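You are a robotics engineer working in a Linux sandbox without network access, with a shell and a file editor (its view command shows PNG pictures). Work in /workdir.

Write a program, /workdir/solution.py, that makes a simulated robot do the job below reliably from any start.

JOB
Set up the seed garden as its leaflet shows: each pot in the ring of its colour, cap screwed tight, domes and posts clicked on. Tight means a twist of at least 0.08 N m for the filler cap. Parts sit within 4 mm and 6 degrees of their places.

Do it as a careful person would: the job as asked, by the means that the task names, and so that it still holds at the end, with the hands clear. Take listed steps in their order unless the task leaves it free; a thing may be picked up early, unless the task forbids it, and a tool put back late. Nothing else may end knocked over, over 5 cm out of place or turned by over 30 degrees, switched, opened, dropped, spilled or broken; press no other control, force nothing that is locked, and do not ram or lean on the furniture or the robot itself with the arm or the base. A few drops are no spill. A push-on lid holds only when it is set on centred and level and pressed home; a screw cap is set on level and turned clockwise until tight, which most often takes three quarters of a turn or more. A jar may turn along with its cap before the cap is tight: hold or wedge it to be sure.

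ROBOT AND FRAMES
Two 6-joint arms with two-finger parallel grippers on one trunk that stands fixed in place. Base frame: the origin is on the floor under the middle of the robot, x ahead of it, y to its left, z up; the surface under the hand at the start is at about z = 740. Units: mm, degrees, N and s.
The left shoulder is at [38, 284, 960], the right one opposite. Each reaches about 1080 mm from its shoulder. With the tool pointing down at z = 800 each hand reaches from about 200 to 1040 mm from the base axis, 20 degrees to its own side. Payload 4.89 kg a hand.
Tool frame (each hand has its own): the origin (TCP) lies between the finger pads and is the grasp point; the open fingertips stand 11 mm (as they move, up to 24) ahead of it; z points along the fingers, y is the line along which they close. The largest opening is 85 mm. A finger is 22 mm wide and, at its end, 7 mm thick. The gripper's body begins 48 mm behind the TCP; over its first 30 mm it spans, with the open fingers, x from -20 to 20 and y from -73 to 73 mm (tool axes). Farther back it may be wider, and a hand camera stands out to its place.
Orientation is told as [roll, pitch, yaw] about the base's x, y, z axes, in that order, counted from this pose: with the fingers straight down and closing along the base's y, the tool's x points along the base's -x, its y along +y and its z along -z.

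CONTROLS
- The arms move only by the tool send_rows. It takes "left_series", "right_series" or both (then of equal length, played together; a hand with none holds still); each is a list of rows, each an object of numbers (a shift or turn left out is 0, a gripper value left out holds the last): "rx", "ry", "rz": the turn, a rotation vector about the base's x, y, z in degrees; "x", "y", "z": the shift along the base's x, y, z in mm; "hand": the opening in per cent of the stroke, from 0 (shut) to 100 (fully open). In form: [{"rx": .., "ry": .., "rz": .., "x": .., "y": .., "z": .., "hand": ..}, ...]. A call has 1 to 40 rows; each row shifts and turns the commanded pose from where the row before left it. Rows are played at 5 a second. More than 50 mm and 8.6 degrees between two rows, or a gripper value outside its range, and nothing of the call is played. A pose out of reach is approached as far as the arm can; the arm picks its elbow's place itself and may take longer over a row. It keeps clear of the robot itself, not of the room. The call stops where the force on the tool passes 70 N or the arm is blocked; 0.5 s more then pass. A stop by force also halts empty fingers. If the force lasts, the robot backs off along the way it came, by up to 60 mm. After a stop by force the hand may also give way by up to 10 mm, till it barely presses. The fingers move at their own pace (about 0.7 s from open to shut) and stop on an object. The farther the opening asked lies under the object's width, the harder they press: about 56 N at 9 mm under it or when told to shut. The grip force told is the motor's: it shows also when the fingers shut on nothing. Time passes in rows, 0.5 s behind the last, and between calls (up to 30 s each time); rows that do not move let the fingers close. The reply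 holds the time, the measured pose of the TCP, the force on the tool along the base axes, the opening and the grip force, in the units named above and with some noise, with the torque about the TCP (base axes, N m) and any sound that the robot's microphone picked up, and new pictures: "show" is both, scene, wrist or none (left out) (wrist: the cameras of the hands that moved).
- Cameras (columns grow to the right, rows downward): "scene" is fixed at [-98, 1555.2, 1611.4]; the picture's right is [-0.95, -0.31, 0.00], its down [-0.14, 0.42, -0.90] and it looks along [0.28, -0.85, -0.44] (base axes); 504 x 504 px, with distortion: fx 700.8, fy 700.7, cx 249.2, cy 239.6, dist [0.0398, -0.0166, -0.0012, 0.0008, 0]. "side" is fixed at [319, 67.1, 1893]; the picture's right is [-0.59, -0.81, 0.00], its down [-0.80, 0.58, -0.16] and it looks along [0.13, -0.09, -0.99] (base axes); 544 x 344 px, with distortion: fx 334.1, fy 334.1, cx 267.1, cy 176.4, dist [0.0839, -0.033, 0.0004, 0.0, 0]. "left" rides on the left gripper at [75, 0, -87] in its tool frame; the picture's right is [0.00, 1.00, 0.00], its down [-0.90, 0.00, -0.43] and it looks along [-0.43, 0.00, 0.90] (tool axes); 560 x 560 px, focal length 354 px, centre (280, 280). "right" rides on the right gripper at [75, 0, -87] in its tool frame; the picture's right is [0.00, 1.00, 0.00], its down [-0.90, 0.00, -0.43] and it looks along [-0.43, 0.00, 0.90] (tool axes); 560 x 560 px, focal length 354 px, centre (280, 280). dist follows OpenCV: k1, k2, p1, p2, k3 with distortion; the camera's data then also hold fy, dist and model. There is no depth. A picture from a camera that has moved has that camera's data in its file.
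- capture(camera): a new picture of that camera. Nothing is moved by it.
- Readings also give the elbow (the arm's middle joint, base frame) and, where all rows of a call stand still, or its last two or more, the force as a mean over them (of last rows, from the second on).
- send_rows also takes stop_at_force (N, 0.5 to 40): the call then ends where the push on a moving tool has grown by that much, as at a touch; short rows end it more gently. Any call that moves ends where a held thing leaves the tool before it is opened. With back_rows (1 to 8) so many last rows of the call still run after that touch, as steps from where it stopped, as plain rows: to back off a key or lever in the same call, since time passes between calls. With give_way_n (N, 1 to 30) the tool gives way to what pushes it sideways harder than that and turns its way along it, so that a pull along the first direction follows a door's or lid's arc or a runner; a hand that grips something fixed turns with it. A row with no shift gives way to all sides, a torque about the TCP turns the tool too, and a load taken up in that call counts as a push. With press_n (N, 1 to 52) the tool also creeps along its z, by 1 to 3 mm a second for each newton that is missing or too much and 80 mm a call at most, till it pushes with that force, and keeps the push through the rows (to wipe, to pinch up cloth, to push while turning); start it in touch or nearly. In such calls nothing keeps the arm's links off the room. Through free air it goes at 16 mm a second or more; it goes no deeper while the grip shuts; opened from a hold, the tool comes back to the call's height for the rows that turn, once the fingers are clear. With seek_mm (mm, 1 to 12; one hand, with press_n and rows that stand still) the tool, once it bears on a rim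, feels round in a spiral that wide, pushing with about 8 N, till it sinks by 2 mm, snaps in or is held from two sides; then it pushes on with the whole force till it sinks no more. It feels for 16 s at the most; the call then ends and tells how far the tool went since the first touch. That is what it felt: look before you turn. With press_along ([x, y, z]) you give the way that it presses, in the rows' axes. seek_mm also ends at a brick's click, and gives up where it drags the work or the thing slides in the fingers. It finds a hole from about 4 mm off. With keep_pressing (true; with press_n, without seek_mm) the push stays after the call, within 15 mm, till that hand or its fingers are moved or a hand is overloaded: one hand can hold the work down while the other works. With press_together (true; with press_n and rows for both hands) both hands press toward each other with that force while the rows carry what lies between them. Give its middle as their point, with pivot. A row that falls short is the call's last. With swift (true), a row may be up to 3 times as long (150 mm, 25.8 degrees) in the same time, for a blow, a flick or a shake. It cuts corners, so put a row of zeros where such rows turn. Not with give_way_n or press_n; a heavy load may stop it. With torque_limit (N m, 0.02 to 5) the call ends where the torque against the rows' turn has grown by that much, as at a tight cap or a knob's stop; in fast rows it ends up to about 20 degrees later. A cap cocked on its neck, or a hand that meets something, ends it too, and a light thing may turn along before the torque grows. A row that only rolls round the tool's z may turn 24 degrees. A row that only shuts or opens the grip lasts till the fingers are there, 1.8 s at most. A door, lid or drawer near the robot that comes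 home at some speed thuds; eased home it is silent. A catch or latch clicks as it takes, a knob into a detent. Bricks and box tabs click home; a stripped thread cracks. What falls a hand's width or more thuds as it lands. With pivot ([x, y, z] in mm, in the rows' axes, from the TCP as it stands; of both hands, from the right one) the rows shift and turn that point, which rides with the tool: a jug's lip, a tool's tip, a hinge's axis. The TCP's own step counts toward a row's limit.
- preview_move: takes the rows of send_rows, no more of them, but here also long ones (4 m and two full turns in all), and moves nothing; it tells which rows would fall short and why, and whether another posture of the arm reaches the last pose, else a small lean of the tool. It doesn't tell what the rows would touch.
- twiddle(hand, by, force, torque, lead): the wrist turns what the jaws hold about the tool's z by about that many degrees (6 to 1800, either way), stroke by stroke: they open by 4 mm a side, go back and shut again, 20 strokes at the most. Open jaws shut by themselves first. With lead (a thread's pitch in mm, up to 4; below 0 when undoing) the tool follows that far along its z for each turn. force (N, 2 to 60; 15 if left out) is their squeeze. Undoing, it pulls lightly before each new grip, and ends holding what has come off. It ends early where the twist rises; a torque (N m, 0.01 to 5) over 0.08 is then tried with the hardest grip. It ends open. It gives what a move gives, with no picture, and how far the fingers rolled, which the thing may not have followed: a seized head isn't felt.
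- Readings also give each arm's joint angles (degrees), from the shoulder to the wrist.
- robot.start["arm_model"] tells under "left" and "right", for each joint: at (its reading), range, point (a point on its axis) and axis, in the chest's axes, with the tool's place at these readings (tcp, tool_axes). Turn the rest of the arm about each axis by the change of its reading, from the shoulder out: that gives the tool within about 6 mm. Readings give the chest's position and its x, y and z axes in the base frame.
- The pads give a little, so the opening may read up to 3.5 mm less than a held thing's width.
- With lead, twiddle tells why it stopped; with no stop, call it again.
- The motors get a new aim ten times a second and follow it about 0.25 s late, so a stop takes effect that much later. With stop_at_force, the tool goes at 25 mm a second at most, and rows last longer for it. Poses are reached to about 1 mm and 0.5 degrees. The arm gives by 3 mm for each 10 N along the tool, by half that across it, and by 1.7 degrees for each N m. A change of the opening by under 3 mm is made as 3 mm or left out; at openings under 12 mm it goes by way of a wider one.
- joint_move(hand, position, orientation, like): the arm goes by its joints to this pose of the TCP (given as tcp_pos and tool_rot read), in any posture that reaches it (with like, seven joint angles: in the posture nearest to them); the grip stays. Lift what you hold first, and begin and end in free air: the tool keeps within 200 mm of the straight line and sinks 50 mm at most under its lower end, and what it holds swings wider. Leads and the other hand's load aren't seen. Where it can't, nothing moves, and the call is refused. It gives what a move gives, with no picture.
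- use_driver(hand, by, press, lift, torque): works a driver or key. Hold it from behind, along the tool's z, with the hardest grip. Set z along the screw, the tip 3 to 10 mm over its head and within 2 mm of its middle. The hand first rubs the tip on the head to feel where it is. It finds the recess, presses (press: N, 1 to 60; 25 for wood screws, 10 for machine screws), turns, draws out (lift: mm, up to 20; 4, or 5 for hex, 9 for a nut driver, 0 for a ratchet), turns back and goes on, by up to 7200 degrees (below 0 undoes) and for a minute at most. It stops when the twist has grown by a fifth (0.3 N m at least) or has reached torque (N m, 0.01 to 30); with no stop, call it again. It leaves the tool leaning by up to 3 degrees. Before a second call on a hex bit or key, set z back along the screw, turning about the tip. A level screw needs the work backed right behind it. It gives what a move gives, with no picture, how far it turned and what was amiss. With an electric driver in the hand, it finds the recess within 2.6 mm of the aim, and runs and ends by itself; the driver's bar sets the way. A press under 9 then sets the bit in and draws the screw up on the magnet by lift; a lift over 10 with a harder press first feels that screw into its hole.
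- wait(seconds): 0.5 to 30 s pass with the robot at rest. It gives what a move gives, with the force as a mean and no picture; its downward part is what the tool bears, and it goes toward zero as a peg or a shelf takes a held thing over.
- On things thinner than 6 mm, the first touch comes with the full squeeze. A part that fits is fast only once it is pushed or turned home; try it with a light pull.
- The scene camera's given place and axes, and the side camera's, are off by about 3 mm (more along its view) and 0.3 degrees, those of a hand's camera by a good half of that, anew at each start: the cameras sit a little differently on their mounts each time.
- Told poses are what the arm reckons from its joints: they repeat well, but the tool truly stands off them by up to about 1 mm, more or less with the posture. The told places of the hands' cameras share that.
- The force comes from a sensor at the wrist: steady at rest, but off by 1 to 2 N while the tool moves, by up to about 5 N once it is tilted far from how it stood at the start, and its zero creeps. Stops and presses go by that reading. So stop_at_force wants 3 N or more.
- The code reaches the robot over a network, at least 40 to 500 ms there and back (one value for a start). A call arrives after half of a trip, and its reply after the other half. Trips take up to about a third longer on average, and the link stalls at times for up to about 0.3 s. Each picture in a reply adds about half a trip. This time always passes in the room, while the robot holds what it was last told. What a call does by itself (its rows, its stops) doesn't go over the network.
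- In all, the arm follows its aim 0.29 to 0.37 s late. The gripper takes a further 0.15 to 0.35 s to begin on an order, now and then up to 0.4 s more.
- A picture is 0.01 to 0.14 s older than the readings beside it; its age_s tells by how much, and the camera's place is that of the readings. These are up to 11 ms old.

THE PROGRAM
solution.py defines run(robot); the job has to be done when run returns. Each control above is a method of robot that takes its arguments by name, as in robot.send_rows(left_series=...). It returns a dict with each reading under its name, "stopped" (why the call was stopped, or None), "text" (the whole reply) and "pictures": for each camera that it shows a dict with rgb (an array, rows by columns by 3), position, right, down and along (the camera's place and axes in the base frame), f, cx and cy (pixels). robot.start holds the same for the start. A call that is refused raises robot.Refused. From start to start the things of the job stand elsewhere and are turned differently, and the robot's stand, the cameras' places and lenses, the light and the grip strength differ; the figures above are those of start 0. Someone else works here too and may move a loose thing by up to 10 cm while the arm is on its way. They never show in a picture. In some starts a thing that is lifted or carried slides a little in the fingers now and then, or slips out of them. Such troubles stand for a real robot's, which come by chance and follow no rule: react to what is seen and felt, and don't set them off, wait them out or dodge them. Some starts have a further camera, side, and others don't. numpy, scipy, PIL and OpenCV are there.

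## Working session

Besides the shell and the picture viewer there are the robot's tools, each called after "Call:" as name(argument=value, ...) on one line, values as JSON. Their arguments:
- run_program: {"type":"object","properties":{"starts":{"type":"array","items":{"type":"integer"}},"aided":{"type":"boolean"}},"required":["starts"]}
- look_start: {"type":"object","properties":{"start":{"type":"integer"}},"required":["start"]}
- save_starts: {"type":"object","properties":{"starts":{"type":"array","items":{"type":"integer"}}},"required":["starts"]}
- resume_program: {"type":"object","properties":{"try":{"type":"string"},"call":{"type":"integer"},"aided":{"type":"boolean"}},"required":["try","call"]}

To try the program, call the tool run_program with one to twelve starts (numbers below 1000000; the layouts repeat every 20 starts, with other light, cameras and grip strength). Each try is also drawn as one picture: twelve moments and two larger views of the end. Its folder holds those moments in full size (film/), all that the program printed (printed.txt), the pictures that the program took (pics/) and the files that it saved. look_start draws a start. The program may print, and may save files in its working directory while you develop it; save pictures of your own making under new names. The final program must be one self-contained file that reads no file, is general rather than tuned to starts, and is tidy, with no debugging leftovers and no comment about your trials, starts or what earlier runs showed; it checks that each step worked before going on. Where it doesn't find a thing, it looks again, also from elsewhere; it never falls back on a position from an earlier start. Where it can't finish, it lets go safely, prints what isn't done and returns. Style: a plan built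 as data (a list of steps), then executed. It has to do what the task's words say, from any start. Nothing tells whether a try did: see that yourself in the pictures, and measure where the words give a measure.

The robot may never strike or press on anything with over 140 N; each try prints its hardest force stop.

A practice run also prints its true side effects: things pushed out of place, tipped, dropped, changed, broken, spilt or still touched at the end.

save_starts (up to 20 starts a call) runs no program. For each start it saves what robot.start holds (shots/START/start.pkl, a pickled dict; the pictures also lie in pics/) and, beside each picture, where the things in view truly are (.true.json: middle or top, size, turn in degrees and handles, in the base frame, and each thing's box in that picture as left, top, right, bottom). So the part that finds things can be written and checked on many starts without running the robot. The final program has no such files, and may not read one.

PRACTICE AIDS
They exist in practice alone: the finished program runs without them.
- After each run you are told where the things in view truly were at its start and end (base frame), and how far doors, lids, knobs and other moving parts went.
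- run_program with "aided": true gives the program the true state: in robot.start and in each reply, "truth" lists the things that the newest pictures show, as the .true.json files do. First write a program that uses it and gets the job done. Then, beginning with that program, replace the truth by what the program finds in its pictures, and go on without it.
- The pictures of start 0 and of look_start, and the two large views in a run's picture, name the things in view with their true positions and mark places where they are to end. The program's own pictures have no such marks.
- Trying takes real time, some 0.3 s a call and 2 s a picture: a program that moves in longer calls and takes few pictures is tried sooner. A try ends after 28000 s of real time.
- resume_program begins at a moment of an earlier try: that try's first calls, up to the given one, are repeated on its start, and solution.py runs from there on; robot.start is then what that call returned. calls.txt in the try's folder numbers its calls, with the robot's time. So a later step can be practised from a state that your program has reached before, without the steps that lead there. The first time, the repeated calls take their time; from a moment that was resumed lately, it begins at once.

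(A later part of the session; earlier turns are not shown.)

```bash
cd /workdir; cat src/p3_bench.py
```

```text
# ---------------------------------------------------------------------------- the kit

@dataclass(eq=False)
class Kind:
    """How parts of one shape are told and held."""
    shape: Shape
    sure: float                 # the least score at which a find is believed
    grip: tuple = (0, 0, 0)     # the TCP in the part's frame
    width: float = 0            # between the pads
    squeeze: float = 12         # how far under that width the jaws are driven
    twins: tuple = tuple(range(0, 360, 15))   # the turns that leave the part as it was
    peek: tuple = (190, 0, 0)   # to see past it: the camera's distance, its further yaw, and how far it looks aside
    held: Shape = None          # how it looks in the fingers and in its seat, where that differs
    seated: Shape = None
    racked: bool = False
    soft: bool = False
    ends: tuple = ()            # further grips, good only for dragging it


KIT = {
    "tank": Kind(TANK, 0.72, twins=(0,)),
    "deck": Kind(DECK, 0.65, (*HANDLE, 37), 12, twins=(0,), peek=(300, 90, 60)),
    "lamp bar": Kind(BAR, 0.8, (-34, 0, 24.5), 40, twins=(0, 180), peek=(190, 0, 65),
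                     ends=tuple((x, 0, 24.5) for x in (130, -130, 160, -160))),
    "float": Kind(FLOAT, 0.55, (0, 0, 72), 10),
    "cap": Kind(CAP, 0.6, (0, 0, 26), 34),
    **{f"post {number}": Kind(POST, 0.52, (0, 0, 110), 15) for number in (1, 2)},
    **{f"sponge {number}": Kind(SPONGE, 0.66, (0, 0, 73), 24.8, 4.5, held=HELD_SPONGE, racked=True, soft=True)
       for number in (1, 2, 3, 4)},
    **{f"dome {number}": Kind(DOME, 0.66, (0, 0, 26.5), 41.2, 4.5) for number in (1, 2, 3, 4)},
    **{f"{colour} pot": Kind(POTS[colour], 0.5, (0, 0, 66.5), 41.4, 5, held=BARE_POTS[colour], seated=SEATED_POT,
                             racked=True) for colour in RING_COLOURS}}


class Part(Thing):
    def __init__(self, name, kind, pose, fitted=False):
        super().__init__(kind.shape, pose)
        self.name, self.kind = name, kind
        self.fitted = fitted    # it belongs to the garden and goes where that goes
        self.lost = False       # it has left the fingers and not been seen since
        self.home = pose        # where it stood at first
        self.seat = None        # where it belongs, as last measured


# ---------------------------------------------------------------------------- the workbench

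MAT_HEIGHT = 750
HOLDS = [(0, 20), *[(lean, 10) for lean in range(0, 61, 12)]]   # the hand's lean to the part, and the jaws' play


def holds(part, grip, lean):
    """The hand's poses for that grip and lean, if need be raised clear of what the part rests on."""
    hand = np.concatenate([solid.points() for solid in gripper(part.kind.width)])
    for twin, angle in product(part.kind.twins, {lean, -lean}):
        tool = part.pose @ leaning(turn(z=twin) @ shift(*grip) @ DOWN, angle)
        rise = max(part.points[:, 2].min() + 1.5 - carry(tool, hand)[:, 2].min(), 0)
        if tilt_of(tool @ DOWN) < 52 and (not rise or rise < 12 and abs(tool[2, 1]) < 0.1):
            yield above(tool, rise)


class Bench:
    """The two arms, and what is known of the things on the table."""

    def __init__(self, robot):
        self.robot = robot
        self.arms = {side: Arm(robot, side) for side in ("left", "right")}
        self.working = None
        self.parts, self.racks, self.level = {}, [], MAT_HEIGHT

    def others(self, *parts):
        return [part for part in self.parts.values() if part not in parts] + self.racks

    @property
    def garden(self):
        """The part by which the place of all that is built together is best seen."""
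        return self.parts["deck" if self.parts["deck"].fitted else "tank"]

    # ---- getting about

    def take_arm(self, place):
        """The arm on the side of that place, with the other one out of its way."""
        border = self.parts["tank"].pose[1, 3] - 110 if self.parts else -200
        arm = self.arms["left" if place[1] > border else "right"]
        if arm is not self.working:
            self.park(self.arms["right" if arm.side == "left" else "left"])
            self.working = arm
        return arm

    def park(self, arm):
        self.travel(arm, moved_to(pointing(0), [400, 520 * arm.outward, self.level + 330]))

    def safe_height(self, arm, start, goal):
        """The TCP's height at which hand and load pass over all that stands near the way."""
        way = np.linspace(origin(start), origin(goal), 20)[:, :2]
        hang, reach = 25, 130
        if arm.load:
            offsets = np.concatenate([carry(pose @ arm.in_hand, arm.load.shape.points) - origin(pose)
                                      for pose in (start, goal)])
            hang, reach = max(hang, -offsets[:, 2].min()), max(reach, 40 + np.hypot(*offsets[:, :2].T).max())
        tops = [other.points[:, 2].max() for other in self.others(arm.load)
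                if np.hypot(*(way - origin(other.pose)[:2]).T).min() < reach + other.shape.radius]
        if len(self.parts) < len(KIT):
            tops.append(self.level + POST.height)
        return max(tops + [self.level + 60]) + hang + 18

    def travel(self, arm, goal, **options):
        """Up, across and down."""
        start = arm.aim
        height = max(self.safe_height(arm, start, goal), min(start[2, 3], goal[2, 3]))
        clear = at_height(goal, max(goal[2, 3], self.safe_height(arm, goal, goal)))
        arm.move(*[at_height(pose, height) for pose in (start, clear) if pose[2, 3] < height - 1], clear, **options)
        if clear[2, 3] > goal[2, 3]:
            arm.sink(goal)

    def look_at(self, arm, target, distance, yaw=0.0, pitch=0.0, aside=0.0):
        """A picture of the target: from farther off if things are in the way, at a slant if it is out of reach."""
        for lean in sorted(range(-40, 41, 5), key=abs):
            poses = (arm.viewpoint(target, farther, yaw, pitch, aside, lean) for farther in count(distance, 5))
            pose = next(pose for pose in poses if pose[2, 3] >= self.safe_height(arm, pose, pose))
            if arm.reaches(above(pose, 15)):
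                self.travel(arm, pose)
                break
        return arm.look()

    def room(self, tool, opening, part):
        """The gap, as far as it matters, between the hand at that pose and all but the part."""
        local = carry(inverse(tool), np.concatenate([other.points for other in self.others(part)]))
        local = local[(np.hypot(*local[:, :2].T) < 125) & (local[:, 2] < fingertips(opening) - 1)]
        return min(solid.gap(local).min(initial=14) for solid in gripper(opening))

    def roomiest(self, arm, tools, opening, part, yaw, least=-np.inf):
        """The pose with most room among those that the arm reaches, the nearer to yaw the better; or None."""
        rooms, yaws = np.array([self.room(tool, opening, part) for tool in tools]), np.array([*map(yaw_of, tools)])
        for index in np.argsort(0.01 * abs(yaws - yaw) + 100 * (abs(yaws) > YAW_LIMIT) - rooms):
            if rooms[index] >= least and arm.reaches(above(tools[index], 70), above(tools[index], -8)):
                return tools[index]
        return None

    # ---- finding

    def survey(self):
        """Finds the tank, and round about it the rest of the kit."""
        self.parts, self.racks = {}, []
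        for x, y, pitch in [(520, 100, 8), (700, 100, -5), (520, -150, 8), (520, 350, 8), (350, 100, 8)]:
            target = np.array([x, y, self.level])
            if not self.parts:
                self.collect(["tank"], self.look_at(self.take_arm(target), target, 460, 0, pitch), target, 250)
        if not self.parts:
            raise Mishap("the tank is nowhere to be seen")
        tank = self.parts["tank"]
        self.level = tank.pose[2, 3]
        for x, y in [(-55, 270), (-55, 0), (-55, -300), (-160, 300), (20, 330), (-55, 450), (-55, 150),
                     (-190, 0), (-55, -150), (-160, -300), (20, -300), (-55, -450)]:
            missing = [name for name in KIT if name not in self.parts]
            if missing:
                target = origin(tank.pose) + [x, y, 0]
                self.collect(missing, self.look_at(self.take_arm(target), target, 410, 0, 8), target, 170)
        if len(self.parts) < len(KIT):
            raise Mishap("nowhere to be seen: " + ", ".join(name for name in KIT if name not in self.parts))
        for number, peg in enumerate(PEGS, 1):
            name = f"lug {number}"
            self.parts[name] = Part(name, Kind(LUG, 0.4), tank.pose @ shift(*peg), fitted=True)
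        for part in self.parts.values():
            if part.kind.racked:
                self.racks.append(Thing(RACK, moved_to(tank.pose, origin(part.pose))))

    def collect(self, names, view, centre, half):
        """Notes which of these parts the picture shows."""
        finds = {}
        for name in names:
            kind = KIT[name]
            if kind.shape.name not in finds:
                finds[kind.shape.name] = self.candidates(kind, view, centre, half, self.others())
            if finds[kind.shape.name]:
                self.parts[name] = Part(name, kind, finds[kind.shape.name].pop(0).pose, fitted=name == "tank")

    def candidates(self, kind, view, centre, half, others):
        """The believable finds of a kind that stand clear of other things, the best first."""
        turns = (0,) if kind.shape.round else np.arange(0, 360 / len(kind.twins), 5)
        finds = []
        for found in search(kind.shape, view, centre, half, others, turns):
            if found.score >= kind.sure and stands_clear(kind.shape, found.pose, others + finds, 4):
                finds.append(found)
        return finds

    def calibrate(self, arm):
        """Learns how the camera sits on the hand, from the deck seen from several sides."""
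        deck = self.parts["deck"]
        middle, others = carry(deck.pose, [0, -10, 10]), self.others(deck)
        views = [self.look_at(arm, middle, distance, yaw, pitch) for distance, yaw, pitch in
                 [(200, 90, 0), (320, 90, -18), (260, 0, 18), (300, -90, -20), (200, -90, 0)]]
        before = replace(arm.rig)
        found = fit_rig(DECK, fit(DECK, deck.pose, views[-1:], LEVEL_SLACK, others, reaches=(10, 8, 6, 4)).pose,
                        views, others)
        if found.score < 0.7:
            arm.rig.mount, arm.rig.skew = before.mount, before.skew
            self.hunt(arm, deck, views[-1])
            raise Mishap("the pictures of the deck don't agree")
        if any(other.calibrated for other in self.arms.values()):
            arm.rig.lift = deck.pose[2, 3] - found.pose[2, 3]
        else:
            self.level = found.pose[2, 3]
            for thing in self.others():
                thing.pose = at_height(thing.pose, self.level)
        self.settle(deck, at_height(found.pose, deck.pose[2, 3]))
        arm.aim, arm.calibrated = arm.tool, True

    def settle(self, part, pose):
        """Notes the part's pose; with the garden goes all that is fitted to it."""
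        if part is self.garden:
            change = pose @ inverse(part.pose)
            for other in self.parts.values():
                if other.fitted and other is not part:
                    other.pose = change @ other.pose
        part.pose, part.lost = pose, False

    def measure(self, part, views, pose, rise=0.0):
        """The best fit of the part within a few millimetres of that pose; it or its ends may stand higher by rise."""
        others, slack = self.others(part), (3, 3, rise, *((0, 0, 0) if part.shape.round else (rise / 2, rise / 2, 2)))
        shifts = square(4, 1)
        likeliest = shifts[rough_scores(part.shape, pose, shifts, views[0], 1).argmax()]
        return max((fit(part.shape, guess, views, slack, others)
                    for guess in (pose, shift(*likeliest) @ pose)), key=lambda found: found.score)

    def follow(self, part, views, sure, rise=0.0):
        """Measures the part at its known place; tells whether it is there."""
        found = self.measure(part, views, part.pose, rise)
        there = min(rate(part.shape, found.pose, [view], self.others(part)) for view in views) >= sure
        if there:
            self.settle(part, found.pose)
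        return there

    def hunt(self, arm, part, view=None):
        """Looks for a part that isn't where it was: in this picture, then from further places."""
        last, others = origin(part.pose), self.others(part)
        heights = [last[2]] if part.fitted else (self.level, self.level - 10)
        for offset in [None] * bool(view) + [(0, 0), (-110, 0), (0, 140), (0, -140), (70, 0)]:
            if offset:
                view = self.look_at(arm, last + [*offset, 0], 340, 0, 5)
            finds = [replace(found, pose=at_height(found.pose, height)) for height in heights
                     for found in self.candidates(part.kind, view, np.r_[last[:2], height], 160, others)[:1]]
            if part.kind.shape.round and not any(found.score > 0.8 for found in finds):
                finds = self.tumbled(arm, part, view, np.r_[last[:2] + offset, self.level], finds) if offset else []
            if finds:
                part.shape = finds[0].shape
                self.settle(part, finds[0].pose)
                return
        raise Mishap(f"the {part.name} is nowhere to be seen")

    def tumbled(self, arm, part, view, centre, upright):
        """Weighs doubtful finds of an upright part against its leaning or lying, with a second look from the side."""
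        shape, others = part.kind.shape, [other for other in self.others(part) if other.shape is not RACK]
        ways = [(shape.lying(), shape.resting_tilt, 0, 6)]
        if part.kind.racked:
            ways += [(shape.lying(), shape.resting_tilt, RACK.height - 4, 6), (shape, 20, 0, 20)]
        fallen = [found for look, tilt, height, step in ways
                  for found in search(look, view, centre + [0, 0, height], 110, others, range(0, 360, step), tilt)[:3]]
        if not upright + fallen:
            return []
        best = max(upright + fallen, key=lambda found: found.score)
        views = [view, self.look_at(arm, carry(best.pose, [0, 0, shape.height / 2]), 280, 90, -25)]
        finds = [fit(found.shape, found.pose, views, LEVEL_SLACK if found in upright else FREE_SLACK, others,
                     reaches=(6, 5, 3, 2, 2)) for found in upright + fallen]
        finds = [found for found in finds if stands_clear(shape, found.pose, others, 2)
                 and min(rate(found.shape, found.pose, [seen], others) for seen in views) > 0.85 * part.kind.sure]
        return sorted(finds, key=lambda found: 0.05 * (tilt_of(found.pose) > 1) - found.score)

    def check_neighbours(self, arm, part, view):
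        """Makes sure that the loose parts round about still stand where they were seen."""
        for other in list(self.parts.values()):
            if other is part or other.fitted or other.lost or length(origin(other.pose) - origin(part.pose)) > 170:
                continue
            in_sight = len(visible_outline(other.shape, other.pose, view, self.others(other))[0])
            whole = len(other.shape.outline(carry(inverse(other.pose), origin(view.pose)))[0])
            if in_sight > 0.7 * whole and self.measure(other, [view], other.pose).score < 0.55 * other.kind.sure:
                self.hunt(arm, other, view)
                raise Mishap(f"the {other.name} has been moved")

    # ---- handling

    def fetch(self, part):
        """Takes hold of the part wherever it is; gives the arm that has it."""
        arm = self.take_arm(origin(part.pose))
        if not arm.calibrated:
            self.calibrate(arm)
        if part.lost:
            part.pose = shift(*origin(part.pose)[:2], self.level)
            self.hunt(arm, part)
        self.take_hold(arm, part)
        return arm

    def choose_hold(self, arm, part):
        """The most upright hold for which there is room: the grip, the hand's pose in the part's frame, the opening."""
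        kind = part.kind
        for least, grip, (lean, play) in product((4, 0), (kind.grip, *kind.ends), HOLDS):
            tool = self.roomiest(arm, list(holds(part, grip, lean)), kind.width + play, part, 0, least)
            if tool is not None:
                return grip, inverse(part.pose) @ tool, kind.width + play
        raise Mishap(f"there is no room to take hold of the {part.name}")

    def take_hold(self, arm, part):
        """Looks at the part from afar and from near by, and closes the fingers on it."""
        (grip, hold, opening), views = self.choose_hold(arm, part), []

        def keep_track():
            views.append(arm.look())
            if not any(self.follow(part, views, 0.8 * part.kind.sure, rise) for rise in (0, 3)):
                self.hunt(arm, part, views[-1])
                raise Mishap(f"the {part.name} has been moved")
            return part.pose @ hold

        tool = part.pose @ hold
        far, near = max(self.safe_height(arm, tool, tool), tool[2, 3] + 120), part.points[:, 2].max() + 42
        self.travel(arm, at_height(tool, far), opening=opening)
        tool = keep_track()
        self.check_neighbours(arm, part, views[0])
        arm.move(at_height(tool, far))
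        arm.sink(at_height(tool, near))
        tool = keep_track()
        arm.sink(at_height(tool, near - 6), tool)
        self.close_on(arm, part)
        if grip in part.kind.ends:
            arm.feel(above(arm.aim, 2), shift(*(origin(part.home) - origin(part.pose))[:2], 2) @ arm.aim,
                     force=12, pace=5)
            self.release(arm)
            raise Mishap(f"the {part.name} had to be dragged clear first")

    def close_on(self, arm, part):
        kind, opening = part.kind, arm.opening
        arm.set_opening(kind.width - kind.squeeze)
        if not arm.grips(part):
            arm.set_opening(opening)
            raise Mishap(f"the fingers did not close on the {part.name}")
        if kind.shape.round:
            part.pose = part.pose @ turn(z=heading(inverse(part.pose) @ arm.tool @ turn(z=90)) - 90)
        flat = (arm.opening + 0.5) / kind.width if kind.soft else 1.0
        part.shape = replace(kind.held or kind.shape, flat=flat, tint=None)
        arm.load, arm.in_hand, arm.clicked = part, inverse(arm.tool) @ part.pose, False

    def fingertips_on(self, arm, part):
        """Sets the shut fingers on the middle of the part's top."""
        top = carry(part.pose, [0, 0, part.shape.height]) + [0, 0, fingertips(0)]
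        tools = [moved_to(pointing(yaw), top) for yaw in [yaw_of(arm.tool), *range(-135, 136, 15)]]
        tool = self.roomiest(arm, tools, 0, part, yaw_of(arm.tool))
        if tool is None:
            raise Mishap(f"the {part.name} is out of reach")
        self.travel(arm, above(tool, 22), opening=0, within=1.5)
        if arm.feel(above(tool, -6)) < 1:
            raise Mishap(f"the {part.name} cannot be felt")

    def measure_load(self, arm, view):
        """Measures how the load sits in the fingers, where it may have slid or swung."""
        part, tool = arm.load, arm.tool
        shifts = np.array([(x, 0, z) for x in (-1, 0, 1) for z in range(-4, 25)]) @ tool[:3, :3].T
        seeds = []
        for swing in range(-24, 25, 3):
            pose = tool @ shift(z=12) @ turn(y=swing) @ shift(z=-12) @ arm.in_hand
            scores = rough_scores(part.shape, pose, shifts, view, 1)
            seeds.append((scores.max() + (swing == 0), shift(*shifts[scores.argmax()]) @ pose))
        slack = (0.8, 0.8, 3, 0.3, 1, 0 if part.shape.round else 0.5)
        finds = [fit(part.shape, pose, [view], slack, frame=tool @ shift(z=12))
                 for pose in [part.pose] + [pose for _, pose in sorted(seeds, key=lambda seed: -seed[0])[:3]]]
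        found = max(finds, key=lambda thing: thing.score - 0.08 * (thing is not finds[0])
                    - min(0.03 * length(turn_between(part.pose, thing.pose)), 0.2))
        if found.score > (0.3 if found is finds[0] else 0.45):
            arm.in_hand, part.pose = inverse(tool) @ found.pose, found.pose

    def release(self, arm):
        """Opens the fingers and lifts them clear of the part."""
        part, arm.load = arm.load, None
        part.lost = True
        arm.set_opening(part.kind.width + 10)
        arm.move(at_height(arm.aim, part.points[:, 2].max() + 36), pace=20)

    def clear_away(self):
        """Stands what is still in the fingers back where it was taken from, and parks the arms."""
        for arm in self.arms.values():
            if arm.load:
                home = arm.load.home @ inverse(arm.in_hand)
                self.travel(arm, above(home, 30))
                arm.feel(above(home, -3))
                self.release(arm)
            self.park(arm)
```

```bash
cd /workdir; cat src/p4_job.py
```

```text
# ---------------------------------------------------------------------------- finishing a joint
# Each of these begins with the part resting in its seat, in the fingers or not,
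# and tells whether it was heard or felt to be home.

CAP_TWIST = 0.115   # N m, safely over the 0.08 asked for
SWING = 82          # the wrist screws from this yaw to its opposite


def let_go(bench, arm, part):
    if arm.load:
        bench.release(arm)
    return False


def press_till_click(arm):
    """Pushes ever harder till a click is heard; no fit withstands the last of these forces."""
    for force in (15, 27, 39, 50):
        if not arm.clicked:
            arm.press(force)


def push_home(bench, arm, part):
    """Pushes the part home in the grip; should it slide there, the palm takes over."""
    if not arm.load:
        bench.take_hold(arm, part)
    press_till_click(arm)
    bench.release(arm)
    return arm.clicked


def tap_home(bench, arm, part):
    """Presses a thin part home from above with the shut fingers."""
    let_go(bench, arm, part)
    bench.fingertips_on(arm, part)
    press_till_click(arm)
    proud = arm.tool[2, 3] - fingertips(0) - part.shape.height - part.seat[2, 3]
    arm.move(above(arm.tool, 20), pace=20, opening=part.kind.width + 10)
    if not arm.clicked and proud > 2:
        bench.take_hold(arm, part)
        raise Mishap(f"the {part.name} sat askew")
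    return arm.clicked


def screw_stroke(arm, axis, force):
    """Turns the load clockwise till the wrist is at its end, or till the twist rises and then in small steps.

    The hand bears down, so that deck and tank can neither turn along nor tip.  Tells whether it got tight."""
    def at_yaw(yaw):
        return shift(*axis) @ turn(z=yaw - yaw_of(arm.aim)) @ shift(*-axis) @ arm.aim

    untwisted, yaws = arm.twist(), np.arange(yaw_of(arm.aim), -SWING, -4)[1:41]
    stiff = len(yaws) and arm.press(force, *map(at_yaw, yaws), torque_limit=0.085)
    for _ in range(14 if stiff else 0):
        arm.press(12, arm.aim, at_yaw(yaw_of(arm.aim) - 1.5), keep_pressing=True)
        if arm.twist() - untwisted > CAP_TWIST:
            return True
    return False


def screw_tight(bench, arm, part):
    """Screws the cap down stroke by stroke.

    The twist counts only with the fingertips clear of the deck and the deck flat on the tank."""
    if not arm.load:
        bench.take_hold(arm, part)
    deck, tight = bench.parts["deck"], False
    height = part.seat[2, 3] + part.kind.grip[2] + 2
    for stroke in range(8):
        if stroke:
            again = at_height(moved_to(pointing(SWING), carry(deck.pose, [*NECK, 0])), height)
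            arm.move(at_height(again, arm.aim[2, 3]), within=1)
            arm.sink(again)
            bench.close_on(arm, part)
        tight = screw_stroke(arm, origin(arm.tool if stroke else part.pose), 10 if stroke else 5)
        tight &= stroke > 0 and arm.tool[2, 3] > height - 4
        bench.release(arm)
        part.fitted = True
        if tight or not bench.follow(deck, [arm.look()], 0.6):
            break
    if carry_out(bench, LAY_DECK) or not tight:
        raise Mishap(f"the {part.name} is not surely tight")
    return False


# ---------------------------------------------------------------------------- the plan

@dataclass(eq=False)
class Step:
    part: str
    onto: tuple         # the one or two parts that take it
    seat: tuple         # its origin in their frame
    depth: float        # how far it goes in
    finish: callable = let_go
    proud: float = 6    # how far over its seat it may come to rest before it is finished
    drop: float = 0     # the last of the way, where the fingers cannot follow


POT_ORDER = list(enumerate(("orange", "yellow", "purple", "green"), 1))
LAY_DECK = Step("deck", ("tank",), (0, 0, 68.2), 34, proud=3)
PLAN = [
    Step("float", ("tank",), (*SLEEVE, 22.3), 12),
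    LAY_DECK,
    Step("cap", ("deck",), (*NECK, 11.8), 10, screw_tight),
    *[Step(f"{colour} pot", ("deck",), (*RINGS[colour], -30.5), 41) for _, colour in POT_ORDER],
    *[Step(f"sponge {number}", (f"{colour} pot",), (0, 0, 3), 57, proud=18, drop=9) for number, colour in POT_ORDER],
    *[Step(f"dome {number}", (f"{colour} pot",), (0, 0, 53.5), 15, tap_home, proud=4.5)
      for number, colour in POT_ORDER],
    *[Step(f"post {number}", (f"lug {number}",), (0, 0, 29.5), 14, push_home) for number in (1, 2)],
    Step("lamp bar", ("post 1", "post 2"), (0, 0, 140), 16)]


def seat_of(bench, step):
    first, last = (bench.parts[step.onto[index]].pose for index in (0, -1))
    if len(step.onto) == 2:
        way = origin(first) - origin(last)
        first = shift(*origin(last) + way / 2) @ turn(z=np.degrees(np.arctan2(way[1], way[0])))
    return first @ shift(*step.seat)


def placing(bench, arm, step):
    """The hand's pose at which its load is in the seat."""
    part = arm.load
    part.seat = seat_of(bench, step)
    tools = [part.seat @ turn(z=twin) @ inverse(arm.in_hand) for twin in part.kind.twins]
    tool = bench.roomiest(arm, tools, part.kind.width + 10, part, yaw_of(arm.tool))
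    if tool is None:
        raise Mishap(f"the place of the {part.name} is out of reach")
    return tool


def bring(bench, arm, step):
    """Measures seat and load, and holds the one just over the other."""
    (distance, more_yaw, aside), garden = arm.load.kind.peek, bench.garden
    yaw = yaw_of(placing(bench, arm, step)) + more_yaw
    for base in (bench.parts[name] for name in step.onto):
        target = carry(base.pose, [*step.seat[:2], base.shape.height])
        view = bench.look_at(arm, target, distance, yaw, aside=aside)
        garden_seen = bench.follow(garden, [view], 0.5)
        if not (base is not garden and bench.follow(base, [view], 0.4) or garden_seen):
            bench.hunt(arm, garden, view)
            raise Mishap(f"the {base.name} is not where it was")
    bench.measure_load(arm, view)
    bench.travel(arm, above(placing(bench, arm, step), step.depth + 22))
    bench.measure_load(arm, arm.look())


def lower(bench, arm, step):
    """Lowers the load into its seat by feel.

    Where it sticks, the hand yields to it under a light push, and else tries again a little to the side."""
    seated = placing(bench, arm, step)
    bottom = seated[2, 3] + (step.drop or -8)

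    def is_in(doubt=0.0):
        return arm.clicked or arm.tool[2, 3] - seated[2, 3] < step.proud - doubt

    for attempt in range(12):
        goal = shift(*carry(turn(z=137.5 * attempt), [0.9 * np.sqrt(attempt), 0, 0])) @ seated
        arm.move(above(goal, step.depth + 4), pace=20, within=0.8)
        gap = arm.feel(at_height(goal, bottom))
        if not is_in(doubt=1.2):
            arm.press(10, give_way_n=2)
            gap = arm.feel(above(arm.tool, 1), at_height(arm.tool, bottom))
        if is_in() and (step.drop or gap > 1):
            return
        fell_through = is_in()
        arm.move(at_height(arm.tool, seated[2, 3] + step.depth + 4), pace=10)
        if fell_through:
            break
    raise Mishap(f"the {step.part} did not find its seat")


def sits(bench, arm, step, proud=4.0):
    """Measures the part from near by and from above; tells whether it sits in its seat, or so far proud of it."""
    part, near = bench.parts[step.part], arm.look()
    part.shape = part.kind.seated or part.kind.shape
    top = carry(seat_of(bench, step), [0, 0, part.shape.height])
    part.pose = moved_to(part.pose, origin(seat_of(bench, step)))
    far = bench.look_at(arm, top, 190 if part.shape.round else 330, yaw_of(arm.tool))
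    if bench.parts["deck"].fitted:
        bench.follow(bench.garden, [far], 0.5)
    part.seat = seat = seat_of(bench, step)
    if len(part.kind.twins) == 2 and length(turn_between(seat, part.pose)) > 90:
        seat = seat @ turn(z=180)
    found = bench.measure(part, [far, near], seat, rise=3)
    miss, askew = origin(found.pose) - origin(seat), turn_between(seat, found.pose)
    part.pose, part.fitted, part.lost = found.pose, False, found.score < 0.8 * part.kind.sure
    if part.lost or length(miss[:2]) > 4 or not -6 < miss[2] < proud or length(askew[:2]) > 1.5 or abs(askew[2]) > 3:
        return False
    part.pose = at_height(bench.measure(part, [far], seat).pose, seat[2, 3])
    return True


def carry_out(bench, step):
    """Does what is left to do of the step; tells whether the part had to be set in."""
    part, arm = bench.parts[step.part], bench.working
    at_seat = not arm.load and length((origin(part.pose) - origin(seat_of(bench, step)))[:2]) < 40
    astray = not (at_seat and sits(bench, arm, step, min(step.proud, 6)))
    if astray:
        if not arm.load:
            arm = bench.fetch(part)
        bring(bench, arm, step)
        lower(bench, arm, step)
        if tilt_of(arm.tool @ DOWN) > 6:
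            bench.release(arm)
    if step.finish(bench, arm, part):
        part.pose = part.seat
    elif not sits(bench, arm, step):
        if not part.lost:
            bench.take_hold(arm, part)
        raise Mishap(f"the {part.name} does not sit in its place")
    part.shape, part.fitted, part.lost = part.kind.seated or part.kind.shape, True, False
    return astray


def persist(bench, action, *arguments):
    """Takes the action up afresh after each mishap; tells whether it came off."""
    for _ in range(8):
        try:
            action(bench, *arguments)
            return True
        except (Mishap, bench.robot.Refused) as mishap:
            print(f"Taking it up again: {mishap}")
    return False


def run(robot):
    bench, steps = Bench(robot), list(PLAN)
    if persist(bench, Bench.survey):
        while steps and persist(bench, carry_out, steps[0]):
            steps.pop(0)
    persist(bench, Bench.clear_away)
    print("Not done: " + ", ".join(step.part for step in steps) if steps else "The seed garden is set up.")
```

```bash
cd /workdir; sed -n 345,425p src/p1_vision.py; cat tl.py; cat falls.py; cat fv.py; cat x_slip.py; cat x_fall.py
```

```text
    "sage": (143, 24, 0, 0.08, 0.42, 0.12, 2), "red": (1, 9, 0, 0.42, 2, 0.2, 2),
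    "green": (119, 16, 2, 0.22, 2, 0.05, 2), "purple": (266, 18, 0, 0.22, 2, 0.05, 2),
    "yellow": (48, 12, 19, 0.36, 2, 0.12, 2), "orange": (19, 11, 2, 0.45, 2, 0.12, 2),
    "brown": (23, 8, 0, 0.25, 0.75, 0.05, 0.85), "blue": (203, 18, 0, 0.07, 0.5, 0.15, 2)}


def white_of(rgb):
    """The camera's colour cast, from the picture's light and nearly grey parts."""
    pixels = rgb[::4, ::4].reshape(-1, 3).astype(float)
    top = pixels.max(axis=1)
    pixels = pixels[(top < 245) & (top > 90) & (np.ptp(pixels, axis=1) < 0.22 * top)]
    if len(pixels) < 200:
        return np.ones(3)
    pixels = pixels[pixels.sum(axis=1) >= np.median(pixels.sum(axis=1))]
    return np.median(pixels / pixels.mean(axis=1, keepdims=True), axis=0)


def read(image, pixels):
    """The image's values at the pixels, interpolated."""
    form = pixels.shape[:-1] + image.shape[2:]
    if not pixels.size:
        return np.zeros(form)
    grid = np.clip(np.nan_to_num(pixels), -1, 9999).astype(np.float32).reshape(len(pixels), -1, 2)
    return cv2.remap(image, grid, None, cv2.INTER_LINEAR, borderMode=cv2.BORDER_REPLICATE).reshape(form)


@dataclass(eq=False)
class Rig:
    """What is learnt about one arm and its camera."""
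    mount: np.ndarray                                             # the camera in the tool frame
    skew: np.ndarray = field(default_factory=lambda: np.eye(4))   # the hand's lean that its readings don't tell
    lift: float = 0.0                                             # makes its heights agree with the other arm's
    white: np.ndarray = None                                      # the camera's colour cast

    def tool(self, reading):
        return moved_to(self.skew @ reading, origin(reading) + [0, 0, self.lift])


class View:
    """A picture of a hand's camera, with the hand's pose and opening at that time."""

    def __init__(self, picture, rig, reading, opening):
        self.rig, self.reading, self.opening = rig, reading, opening
        self.focal, self.middle = picture["f"], np.array([picture["cx"], picture["cy"]]) - 0.5
        balanced = np.minimum(picture["rgb"] * (rig.white.max() / rig.white / 255), 1)
        self.rgb = cv2.GaussianBlur(balanced.astype(np.float32), (0, 0), 0.7)
        self.maps = {}

    @property
    def pose(self):
        return self.rig.tool(self.reading) @ self.rig.mount

    def project(self, points):
        local = carry(inverse(self.pose), points)
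        return self.focal * local[..., :2] / np.maximum(local[..., 2:], 1.0) + self.middle

    def project_edges(self, points, tangents, outs):
        """The pixels of edge points, and the edges' outward normals in the picture."""
        pixels = self.project(points)
        normals = unit(self.project(points + 0.05 * tangents) - pixels)[..., ::-1] * [1, -1]
        outward = np.sum(normals * (self.project(points + 0.05 * outs) - pixels), axis=-1, keepdims=True)
        return pixels, np.where(outward < 0, -normals, normals)

    @cached_property
    def free(self):
        """One where the picture shows the room, zero on its border and round the gripper."""
        mask = np.zeros(self.rgb.shape[:2], np.uint8)
        mask[2:-2, 2:-2] = 1
        for box in gripper(self.opening):
            if isinstance(box, Box):
                corners = [(x, y, z) for x in box.x for y in box.y for z in box.z]
                hull = cv2.convexHull(self.project(carry(self.rig.tool(self.reading), corners)).astype(np.int32))
                cv2.fillConvexPoly(mask, hull, 0)
        return cv2.erode(mask, np.ones((9, 9), np.uint8)).astype(np.float32)

    def map(self, cue, blur=0.0):
        """How much each pixel is of a colour; for the other cues its brightness, or all its channels."""
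        if (cue, blur) not in self.maps:
            if blur:
                image = cv2.GaussianBlur(self.map(cue), (0, 0), blur).reshape(self.map(cue).shape)
            elif cue not in COLOURS:
from show import *
from multiprocessing import Pool
cv2.setNumThreads(1)
C=pickle.load(open('cases.pkl','rb'))
def shape_of(nm): return POTS[nm.split()[0]] if 'pot' in nm else dict(float=FLOAT,cap=CAP,post=POST,sponge=SPONGE,dome=DOME,lamp=BAR)[nm.split()[0]]
def setup(i):
    c=C[i]; V=[mk(d) for d in c['V']]; oth=[t for t in V[0].parts if t.pose[0,3]<2000]; return c,V,oth,shape_of(c['name'])
def one(i):
    c,V,oth,sh=setup(i); t0=time.time(); t=c['truth']
    cen=np.r_[c['centre'][:2],750.5]
    if t: cen[:2]=(cen[:2]+t['centre'][:2])/2
    F=locate(sh,V,cen,140,oth)
    T=[x for x in [t]+c['old'] if x]; txt=f"{i} {c['name'][:8]} "+(f"z{t['centre'][2]:.0f} t{t['tilt']}" if t else '?')+':'; hit=False
    for k,f in enumerate(F):
        m=carry(f.pose,[0,0,sh.height/2]); e=min(T,key=lambda x:length(m-x['centre'])) if T else None; d=length(m-e['centre']) if e else 99
        ok=e and d<8 and abs(tilt_of(f.pose)-e['tilt'])<15
        if k<2 or ok and not hit: txt+=f" [{k}]{f.score:.2f} t{tilt_of(f.pose):.0f} "+(('OK' if ok else 'near')+f"{d:.0f}"+('' if e is t else 'o') if d<20 else f"x z{m[2]:.0f}")
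        hit|=bool(ok)
    return txt+f' {time.time()-t0:.0f}s',[(f.shape is not sh,f.pose,f.score) for f in F]
if __name__=='__main__':
    I=[int(a) for a in sys.argv[1:]] or range(len(C)); R=Pool(4).map(one,I,1); print('\n'.join(r[0] for r in R))
    old=pickle.load(open('found.pkl','rb')) if os.path.exists('found.pkl') else {}
    old.update({i:r[1] for i,r in zip(I,R)}); pickle.dump(old,open('found.pkl','wb'))
from show import *
KEY=lambda nm:{"float":"float","cap":"cap","lamp":"bar"}.get(nm.split()[0], nm.replace(" pot"," net pot") if "pot" in nm else nm.split()[0])
def cases(runs='runs/034_*'):
    out=[]
    for r in sorted(glob.glob(runs)):
        V,_=views(r); seen=[]
        for f in pickle.load(open(r+'/falls.pkl','rb')):
            d=V[f['views'][0]]; key=KEY(f['name']); known=[origin(P) for n,P,nm in d['parts'] if nm.split()[:1]==f['name'].split()[:1] and nm!=f['name']]
            T=[t for n in f['views'] for t in (V[n]['truth'] or []) if key in t['name']]
            T=[t for t in T if all(length((np.array(t['centre'])-k)[:2])>5 for k in known)]
            old=[t for t in T if any(k==key and length(np.array(t['centre'])-c)<5 for k,c in seen)]; new=[t for t in T if t not in old]
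            t=min(new,key=lambda t:length(np.array(t['centre'])-f['centre'])) if new else None
            if t: seen.append((key,np.array(t['centre'])))
            out.append(dict(f,run=r,truth=t,old=old,V=[V[n] for n in f['views']]))
    return out
if __name__=='__main__':
    C=cases(); pickle.dump(C,open('cases.pkl','wb'))
    for i,c in enumerate(C):
        t=c['truth']; print(i,c['run'][14:],c['name'][:8],'r',c['row'],'?' if not t else f"d{(np.array(t['centre'])-c['centre'])[:2].round().astype(int)} z{t['centre'][2]:.0f} t{t['tilt']}",end=' | ')
from show import *
C=pickle.load(open('cases.pkl','rb')); ims=[]
for a in sys.argv[3:]:
    i,k=map(int,a.split(':')); c=C[i]; v=mk(c['V'][k]); im=v.p['rgb'][::-1,::-1,::-1][170:].copy(); s=int(sys.argv[1])
    im=cv2.resize(im,(s,s*390//560),interpolation=cv2.INTER_AREA); cv2.putText(im,f"{i} {c['name']}",(4,14),0,0.5,(0,255,255),1,cv2.LINE_AA); ims.append(im)
sheet(ims,'t.png',int(sys.argv[2]))

_DROP = {"float", "cap", "orange pot", "purple pot", "green pot", "sponge 2", "sponge 3", "dome 1", "dome 3", "post 1"}
_fe0 = Bench.fetch
def _fe(self, part):
    arm = _fe0(self, part)
    if part.name in _DROP:
        _DROP.discard(part.name)
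        rng = _S.setdefault("rng", np.random.default_rng(int(abs(self.robot.start["left_tcp_pos"][0] * 10))))
        h, l = rng.uniform(35, 85), rng.uniform(1, 6)
        arm.move(leaning(above(arm.aim, h), l))
        arm.load = None; part.lost = True
        arm.set_opening(part.kind.width + 25)
        arm.move(above(arm.aim, 60))
        arm.look()
        _log("DROPPED", part.name, round(h), round(l), _tr(part, pose=part.home))
        raise Mishap("practice drop")
    return arm
Bench.fetch = _fe
def persist(bench, action, *arguments):
    if arguments and not all(bench.parts[n].fitted for n in arguments[0].onto): return True
    for _ in range(5):
        try:
            action(bench, *arguments); return True
        except (Mishap, bench.robot.Refused) as mishap:
            if "practice" not in str(mishap): print(mishap)
    _log("FAILED"); print("FAILED", arguments and arguments[0].part)
    bench.clear_away()
    return True

_pl0 = Arm.play
class _Fell(BaseException): pass
def _pl(self, rows, **o):
    k = _S.get("drop_row")
    if k and self.load and len(rows) > 8:
        _S["drop_row"] = None; k = min(k, len(rows) - 4); part, self.load = self.load, None
        rows = [dict(r) for r in rows[:k + 2]]; rows[k - 2].update(jaws(part.kind.width + 25))
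        _pl0(self, rows, **o); self.aim = self.tool; part.pose = self.tool @ self.in_hand; _S["k"] = k
        raise _Fell
    return _pl0(self, rows, **o)
Arm.play = _pl
_FALLS = []
def persist(bench, action, *arguments):
    rng = _S.setdefault("rng", np.random.default_rng(int(abs(bench.robot.start["left_tcp_pos"][0] * 10))))
    if arguments:
        st = arguments[0]; nm = st.part
        keep = nm in ("deck", "yellow pot", "green pot", "sponge 2") or nm == "cap" and rng.random() < 0.5
        if not keep:
            _S["drop_row"] = int(rng.integers(5, 19))
    for _ in range(3):
        try:
            action(bench, *arguments); return True
        except _Fell:
            part, arm = bench.parts[nm], bench.working; c = np.r_[origin(part.pose)[:2], bench.level + 20]
            part.pose = shift(3000, 0, 0); part.fitted = False; part.lost = True
            try:
                arm.set_opening(85); arm.play(5 * STILL); ns = []
                for yaw, pitch in ((0, 5), (90, -15), (-90, -15)):
                    ns.append(bench.look_at(arm, c, 380, yaw, pitch).n)
                _FALLS.append(dict(name=nm, centre=c, views=ns, row=_S["k"])); _log("FALL", nm, _S["k"], c, ns); _pk.dump(_FALLS, open("falls.pkl", "wb"))
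            except Mishap: pass
            return True
        except (Mishap, bench.robot.Refused) as mishap: pass
    _S["drop_row"] = None
    try: bench.clear_away()
    except Mishap: pass
    return True
_so0 = seat_of
def seat_of(bench, step):
    if any(bench.parts[n].lost for n in step.onto):
        if step.part == "lamp bar": return bench.parts["tank"].pose @ shift(0, -20, 169.5)
        return bench.parts["deck"].pose @ shift(*RINGS[step.onto[0].split()[0]], -30.5) @ shift(*step.seat)
    return _so0(bench, step)
_br0 = bring
def bring(bench, arm, step):
    if _S.get("drop_row"):
        t = origin(seat_of(bench, step)); d, y, a = arm.load.kind.peek
        bench.look_at(arm, t + [0, 0, 30], d, yaw_of(placing(bench, arm, step)) + y, aside=a)
    return _br0(bench, arm, step)
```

```bash
cd /workdir; cat src/hooks.py; cat build.py; cat ed.py; cat lg.sh; ls runs | tail -30; nproc
```

```text
# ============================================================ DEV HOOKS (not in the final program)
import pickle as _pk, time as _tm, base64 as _b64, traceback as _tb, re as _re
_LOG = open("log.txt", "w"); _S = {"n": 0, "views": [], "fits": [], "depth": 0, "t0": _tm.time(), "truth": {}, "step": -1}
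def _log(*a): print(*a, file=_LOG, flush=True)
def _f(v, d=1): return "[" + " ".join(f"{x:.{d}f}" for x in v) + "]"
def lean(T): return float(np.degrees(np.arccos(np.clip(T[2, 2], -1, 1))))
def _p(T): return f"{_f(origin(T))} h{heading(T):.1f} l{lean(T):.1f}"
_KNOWN = _re.compile(r"^(time_s|left_|right_|chest|picture|left joints allow|right joints allow)")
class _Robot:
    def __init__(s, r): s.r = r; s.start = r.start; s.Refused = r.Refused
    def __getattr__(s, name):
        fn = getattr(s.r, name)
        def call(**k):
            try: r = fn(**k)
            except Exception as e: _log("   !!", name, repr(e)[:300]); raise
            _S["n"] += 1
            if r.get("truth"): _S["last_truth"] = r["truth"]
            if name == "capture": return r
            if name == "preview_move":
                if "short" in r["text"]: _log("     preview", r["text"][:110])
                return r
            side = k.get("hand") or ("left" if "left_series" in k else "right" if "right_series" in k else _S.get("side", "left")); _S["side"] = side
            rows = k.get(side + "_series", []); opts = {a: b for a, b in k.items() if "series" not in a and a != "hand"}
            if side + "_tcp_pos" not in r: _log(f"  #{_S['n']} {name} {r['text'][:300]}"); return r
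            extra = " | ".join(l for l in r["text"].split("\n") if l.strip() and not _KNOWN.match(l))
            extra = extra.replace("; the commanded pose now lies on the row's line, as far along as the tool got", "").replace("the force on the tool changed by as much as was asked", "TOUCH")
            hand = [round(x["hand"] * .853, 1) for x in rows if "hand" in x][:1]
            _log(f"  #{_S['n']} t{r['time_s']:.0f} {side[0]} {name if name != 'send_rows' else len(rows)} {opts or ''}{hand or ''} -> {_f(r[side+'_tcp_pos'])} {_f(r[side+'_tool_rot'])} "
                 f"F{_f(r.get(side+'_mean force', r[side+'_force']))} T{_f(r[side+'_wrist_torque'],3)} w{r[side+'_grip_width']} g{r[side+'_grasp_force']} {extra}")
            return r
        return call
_SH = {**{k: v for k, v in list(globals().items()) if isinstance(v, Shape)}, **{f"{k}[{c}]": s for k, v in list(globals().items()) if isinstance(v, dict) for c, s in v.items() if isinstance(s, Shape)}}
_SH.update({"L:" + k: v.toppled for k, v in list(_SH.items()) if v.round and all(isinstance(c, Cone) for c in v.solids)})
def _sn(shape):
    if shape.edges and isinstance(shape.edges[0], Contour): return next(k for k, v in _SH.items() if k.startswith("L:") and v.name == shape.name)
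    return next(k for k, v in _SH.items() if v.edges is shape.edges)
_look0 = Arm.look
def _look(self):
    v = _look0(self); v.n = _S["n"]; v.side = self.side
    _S["views"].append(dict(n=v.n, side=self.side, tool=v.reading, w=v.opening, rig=dict(vars(v.rig)), f=v.focal, mid=v.middle,
        parts=[(_sn(p.shape), p.pose.copy(), getattr(p, "name", "")) for p in _S["bench"].others()], load=self.load and self.load.name, truth=_S.get("last_truth"), step=_S["step"]))
    _log(f"  #{v.n} look {self.side}")
    return v
Arm.look = _look
_fit0, _search0, _me0, _ml0 = fit, search, Bench.measure, Bench.measure_load
def _rec(tag, t, pose, views, frame=None, more=""):
    ns = [v.n for v in views]; d = origin(t.pose) - origin(pose)
    if frame is not None: d = d @ frame[:3, :3]
    _log(f"     {tag} {ns} {t.score:.2f} {_p(t.pose)} d{_f(d)} {more}"); _S["fits"].append((ns, _sn(t.shape), t.pose, t.score, dict(vars(views[0].rig))))
def _deep(fn, *a, **k):
    _S["depth"] += 1
    try: return fn(*a, **k)
    finally: _S["depth"] -= 1
def fit(shape, pose, views, slack, others=(), *a, **k):
    t = _fit0(shape, pose, views, slack, others, *a, **k)
    if not _S["depth"]: _rec("fit " + shape.name, t, pose, views)
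    return t
_fr0 = fit_rig
def fit_rig(shape, pose, views, others):
    m0 = views[0].rig.mount; t = _fr0(shape, pose, views, others); m = inverse(m0) @ views[0].rig.mount
    _rec("rig", t, pose, views, more="mount " + _f(origin(m),2) + _f(turn_between(np.eye(4), m),2) + " skew " + _f(turn_between(np.eye(4), views[0].rig.skew),2) + _tr(_S["bench"].parts["deck"], pose=t.pose))
    return t
def _me(self, part, views, pose, *a, **k):
    import sys
    t = _deep(_me0, self, part, views, pose, *a, **k); who = sys._getframe(1).f_code.co_name
    if who != "check_neighbours" or t.score < part.kind.sure: _rec(f"{who} {part.name}", t, pose, views, more=_tr(part, pose=t.pose))
    return t
def _tr(part, frame=None, pose=None):
    """truth minus estimate"""
    T = _S.get("last_truth"); pose = part.pose if pose is None else pose
    if not T: return ""
    key = {"float": "float", "deck": "deck", "tank": "tank", "cap": "cap", "lamp": "bar"}.get(part.name.split()[0], part.name if "pot" in part.name else part.name.split()[0]).replace(" pot", " net pot")
    C = [t for t in T if key in t["name"]]
    if not C: return ""
    h = {"deck": 29, "float": 80, "sponge": 66}.get(key, part.shape.height); c = carry(pose, [0, 0, h / 2]); t = min(C, key=lambda t: length(np.array(t["centre"]) - c)); d = np.array(t["centre"]) - c
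    return f" TRUE{_f(d, 0)} tilt{t['tilt']}"
def _ml(self, arm, view):
    part, before = arm.load, arm.load.pose
    try: _deep(_ml0, self, arm, view)
    finally:
        t = Thing(part.shape, part.pose, rate(part.shape, part.pose, [view])); G = arm.in_hand @ DOWN
        _rec("load " + part.name, t, before, [view], arm.tool, f"in hand {_f(origin(G))} {_f(turn_between(np.eye(4), G))}" + _tr(part, arm.tool))
Bench.measure, Bench.measure_load = _me, _ml
def search(shape, view, centre, *a, **k):
    t0 = _tm.time(); f = _deep(_search0, shape, view, centre, *a, **k)
    if f and f[0].score > 0.45 or _S["step"] >= 0: _log(f"     search {shape.name} #{view.n} z{centre[2]:.0f} {_tm.time()-t0:.1f}s " + "; ".join(f"{t.score:.2f} {_f(origin(t.pose),0)}" for t in f[:5 if _S["step"] < 0 else 2]))
    for t in f[:4]:
        if t.score > 0.4: _S["fits"].append(([view.n], _sn(shape), t.pose, t.score, dict(vars(view.rig))))
    return f
_M0 = Mishap.__init__
def _mi(self, *a): _M0(self, *a); _log("  MISHAP", *a)
Mishap.__init__ = _mi
def _dump(b):
    return dict(parts=[{**vars(p), "shape": _sn(p.shape), "kind": None} for p in b.parts.values()], racks=[r.pose for r in b.racks], level=b.level, working=b.working and b.working.side,
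        arms={s: dict(aim=a.aim, rig=dict(vars(a.rig)), calibrated=a.calibrated) for s, a in b.arms.items()}, n=_S["n"])
_co0, _B0, _sv0, _run0 = carry_out, Bench.__init__, Bench.survey, run
def _Bi(self, robot):
    if _RESUME:
        robot.start = dict(robot.start); robot.start["pictures"] = {s: {"position": [0, 0, 0], "right": [1, 0, 0], "down": [0, 1, 0], "along": [0, 0, 1]} for s in ("left", "right")}
    _B0(self, robot); _S["bench"] = self
Bench.__init__ = _Bi
def _sv(self, *a):
    if not _RESUME or _S.get("resumed"): return _sv0(self, *a)
    st = _pk.loads(_b64.b64decode(_RESUME)); _S["n"] = st["n"]; _S["first"] = _FIRST if _FIRST is not None else st["step"]; _S["resumed"] = True
    for d in st["parts"]:
        p = Part(d["name"], KIT.get(d["name"]) or Kind(LUG, 0.4), d["pose"]); vars(p).update({**d, "kind": p.kind, "shape": _SH[d["shape"]]}); self.parts[p.name] = p
    self.racks = [Thing(RACK, p) for p in st["racks"]]
    self.level = st["level"]; self.working = self.arms.get(st["working"])
    for s, d in st["arms"].items():
        a = self.arms[s]; a.aim, a.calibrated, a.rig = d["aim"], d["calibrated"], Rig(**d["rig"])
        if _AT: a.aim = a.tool; _S["n"] = _AT
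Bench.survey = _sv
class _Stop(BaseException): pass
def carry_out(bench, step):
    i = next(i for i, s in enumerate(PLAN) if s is step)
    if i < _S["step"]: _log("== again", step.part); return _co0(bench, step)
    if i < _S.get("first", 0): return
    if i != _S["step"]:
        bench.robot.wait(seconds=0.5) if _SNAP else None
        _S["step"] = i; _pk.dump(dict(_dump(bench), step=i), open(f"state{i}.pkl", "wb"))
    if i > _LAST: raise _Stop
    _log(f"== step {i} {step.part} -> {step.onto[0]}  (call {_S['n']}, real {_tm.time()-_S['t0']:.0f}s)")
    return _co0(bench, step)
def run(robot):
    try: _run0(_Robot(robot))
    except _Stop: pass
    except Exception: _log(_tb.format_exc()); print(_tb.format_exc()[-150:])
    finally:
        _log(f"== end real {_tm.time()-_S['t0']:.0f}s"); _pk.dump({k: _S[k] for k in ("views", "fits")}, open("views.pkl", "wb"))
"""build.py final | dev [last=N] [resume=runs/X:step]"""
import sys,base64,pickle,glob
src=''.join(open(f).read() for f in sorted(glob.glob('/workdir/src/p[0-9]_*.py')))
o=dict(a.split('=') for a in sys.argv[2:])
if sys.argv[1]!='final':
    res=''
    if 'resume' in o:
        d,i=o['resume'].split(':'); b=open(f'{d}/state{i}.pkl','rb').read(); res=base64.b64encode(b).decode(); print('resume at call',pickle.loads(b)['n'])
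    src+=f"\n_RESUME={res!r}\n_LAST={o.get('last',99)}\n_SNAP={o.get('snap',1)}\n_FIRST={o.get('first')}\n_AT={o.get('at',0)}\n"+open('/workdir/src/hooks.py').read()
    if 'extra' in o: src+=open(o['extra']).read()
open('/workdir/solution.py','w').write(src); compile(src,'s','exec')
def sub(f,a,b,n=1):
    f='/workdir/src/'+[x for x in __import__('os').listdir('/workdir/src') if x.startswith(f)][0]
    s=open(f).read(); assert s.count(a)>=1,(f,a); open(f,'w').write(s.replace(a,b) if n==0 else s.replace(a,b,n))
#!/bin/bash
# lg.sh run [from-step [to-step]] : condensed log (no plain moves)
d=$(python3 -c "import glob,sys;r='$1'.split('_');print(glob.glob('runs/%03d_start%s'%(int(r[0]),r[1] if len(r)>1 else '*'))[0])")
awk -v a=${2:--1} -v b=${3:-99} 'BEGIN{s=-1} /^== step/{s=$3} s>=a&&s<=b' $d/log.txt | grep -v ' look \| wait ' | grep -Ev '^  #[0-9]+ t[0-9]+ . [0-9]+  -> .* g[-0-9.]+ $' | sed "s/'stop_at_force'/saf/; s/stopped in row/row/; s/ (\(left\|right\) hand)//; s/the \(left\|right\) tool went since the first touch/went/" | cut -c1-${W:-260}
029_start10
029_start11
029_start14
029_start15
029_start16
029_start17
029_start18
029_start19
030_start14
031_start14
032_start14
032_start3
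032_start7
033_start200
033_start221
033_start242
033_start263
033_start284
033_start305
033_start326
033_start347
033_start368
033_start389
033_start410
033_start432
034_start12
034_start16
034_start3
034_start4
034_start9
2
```

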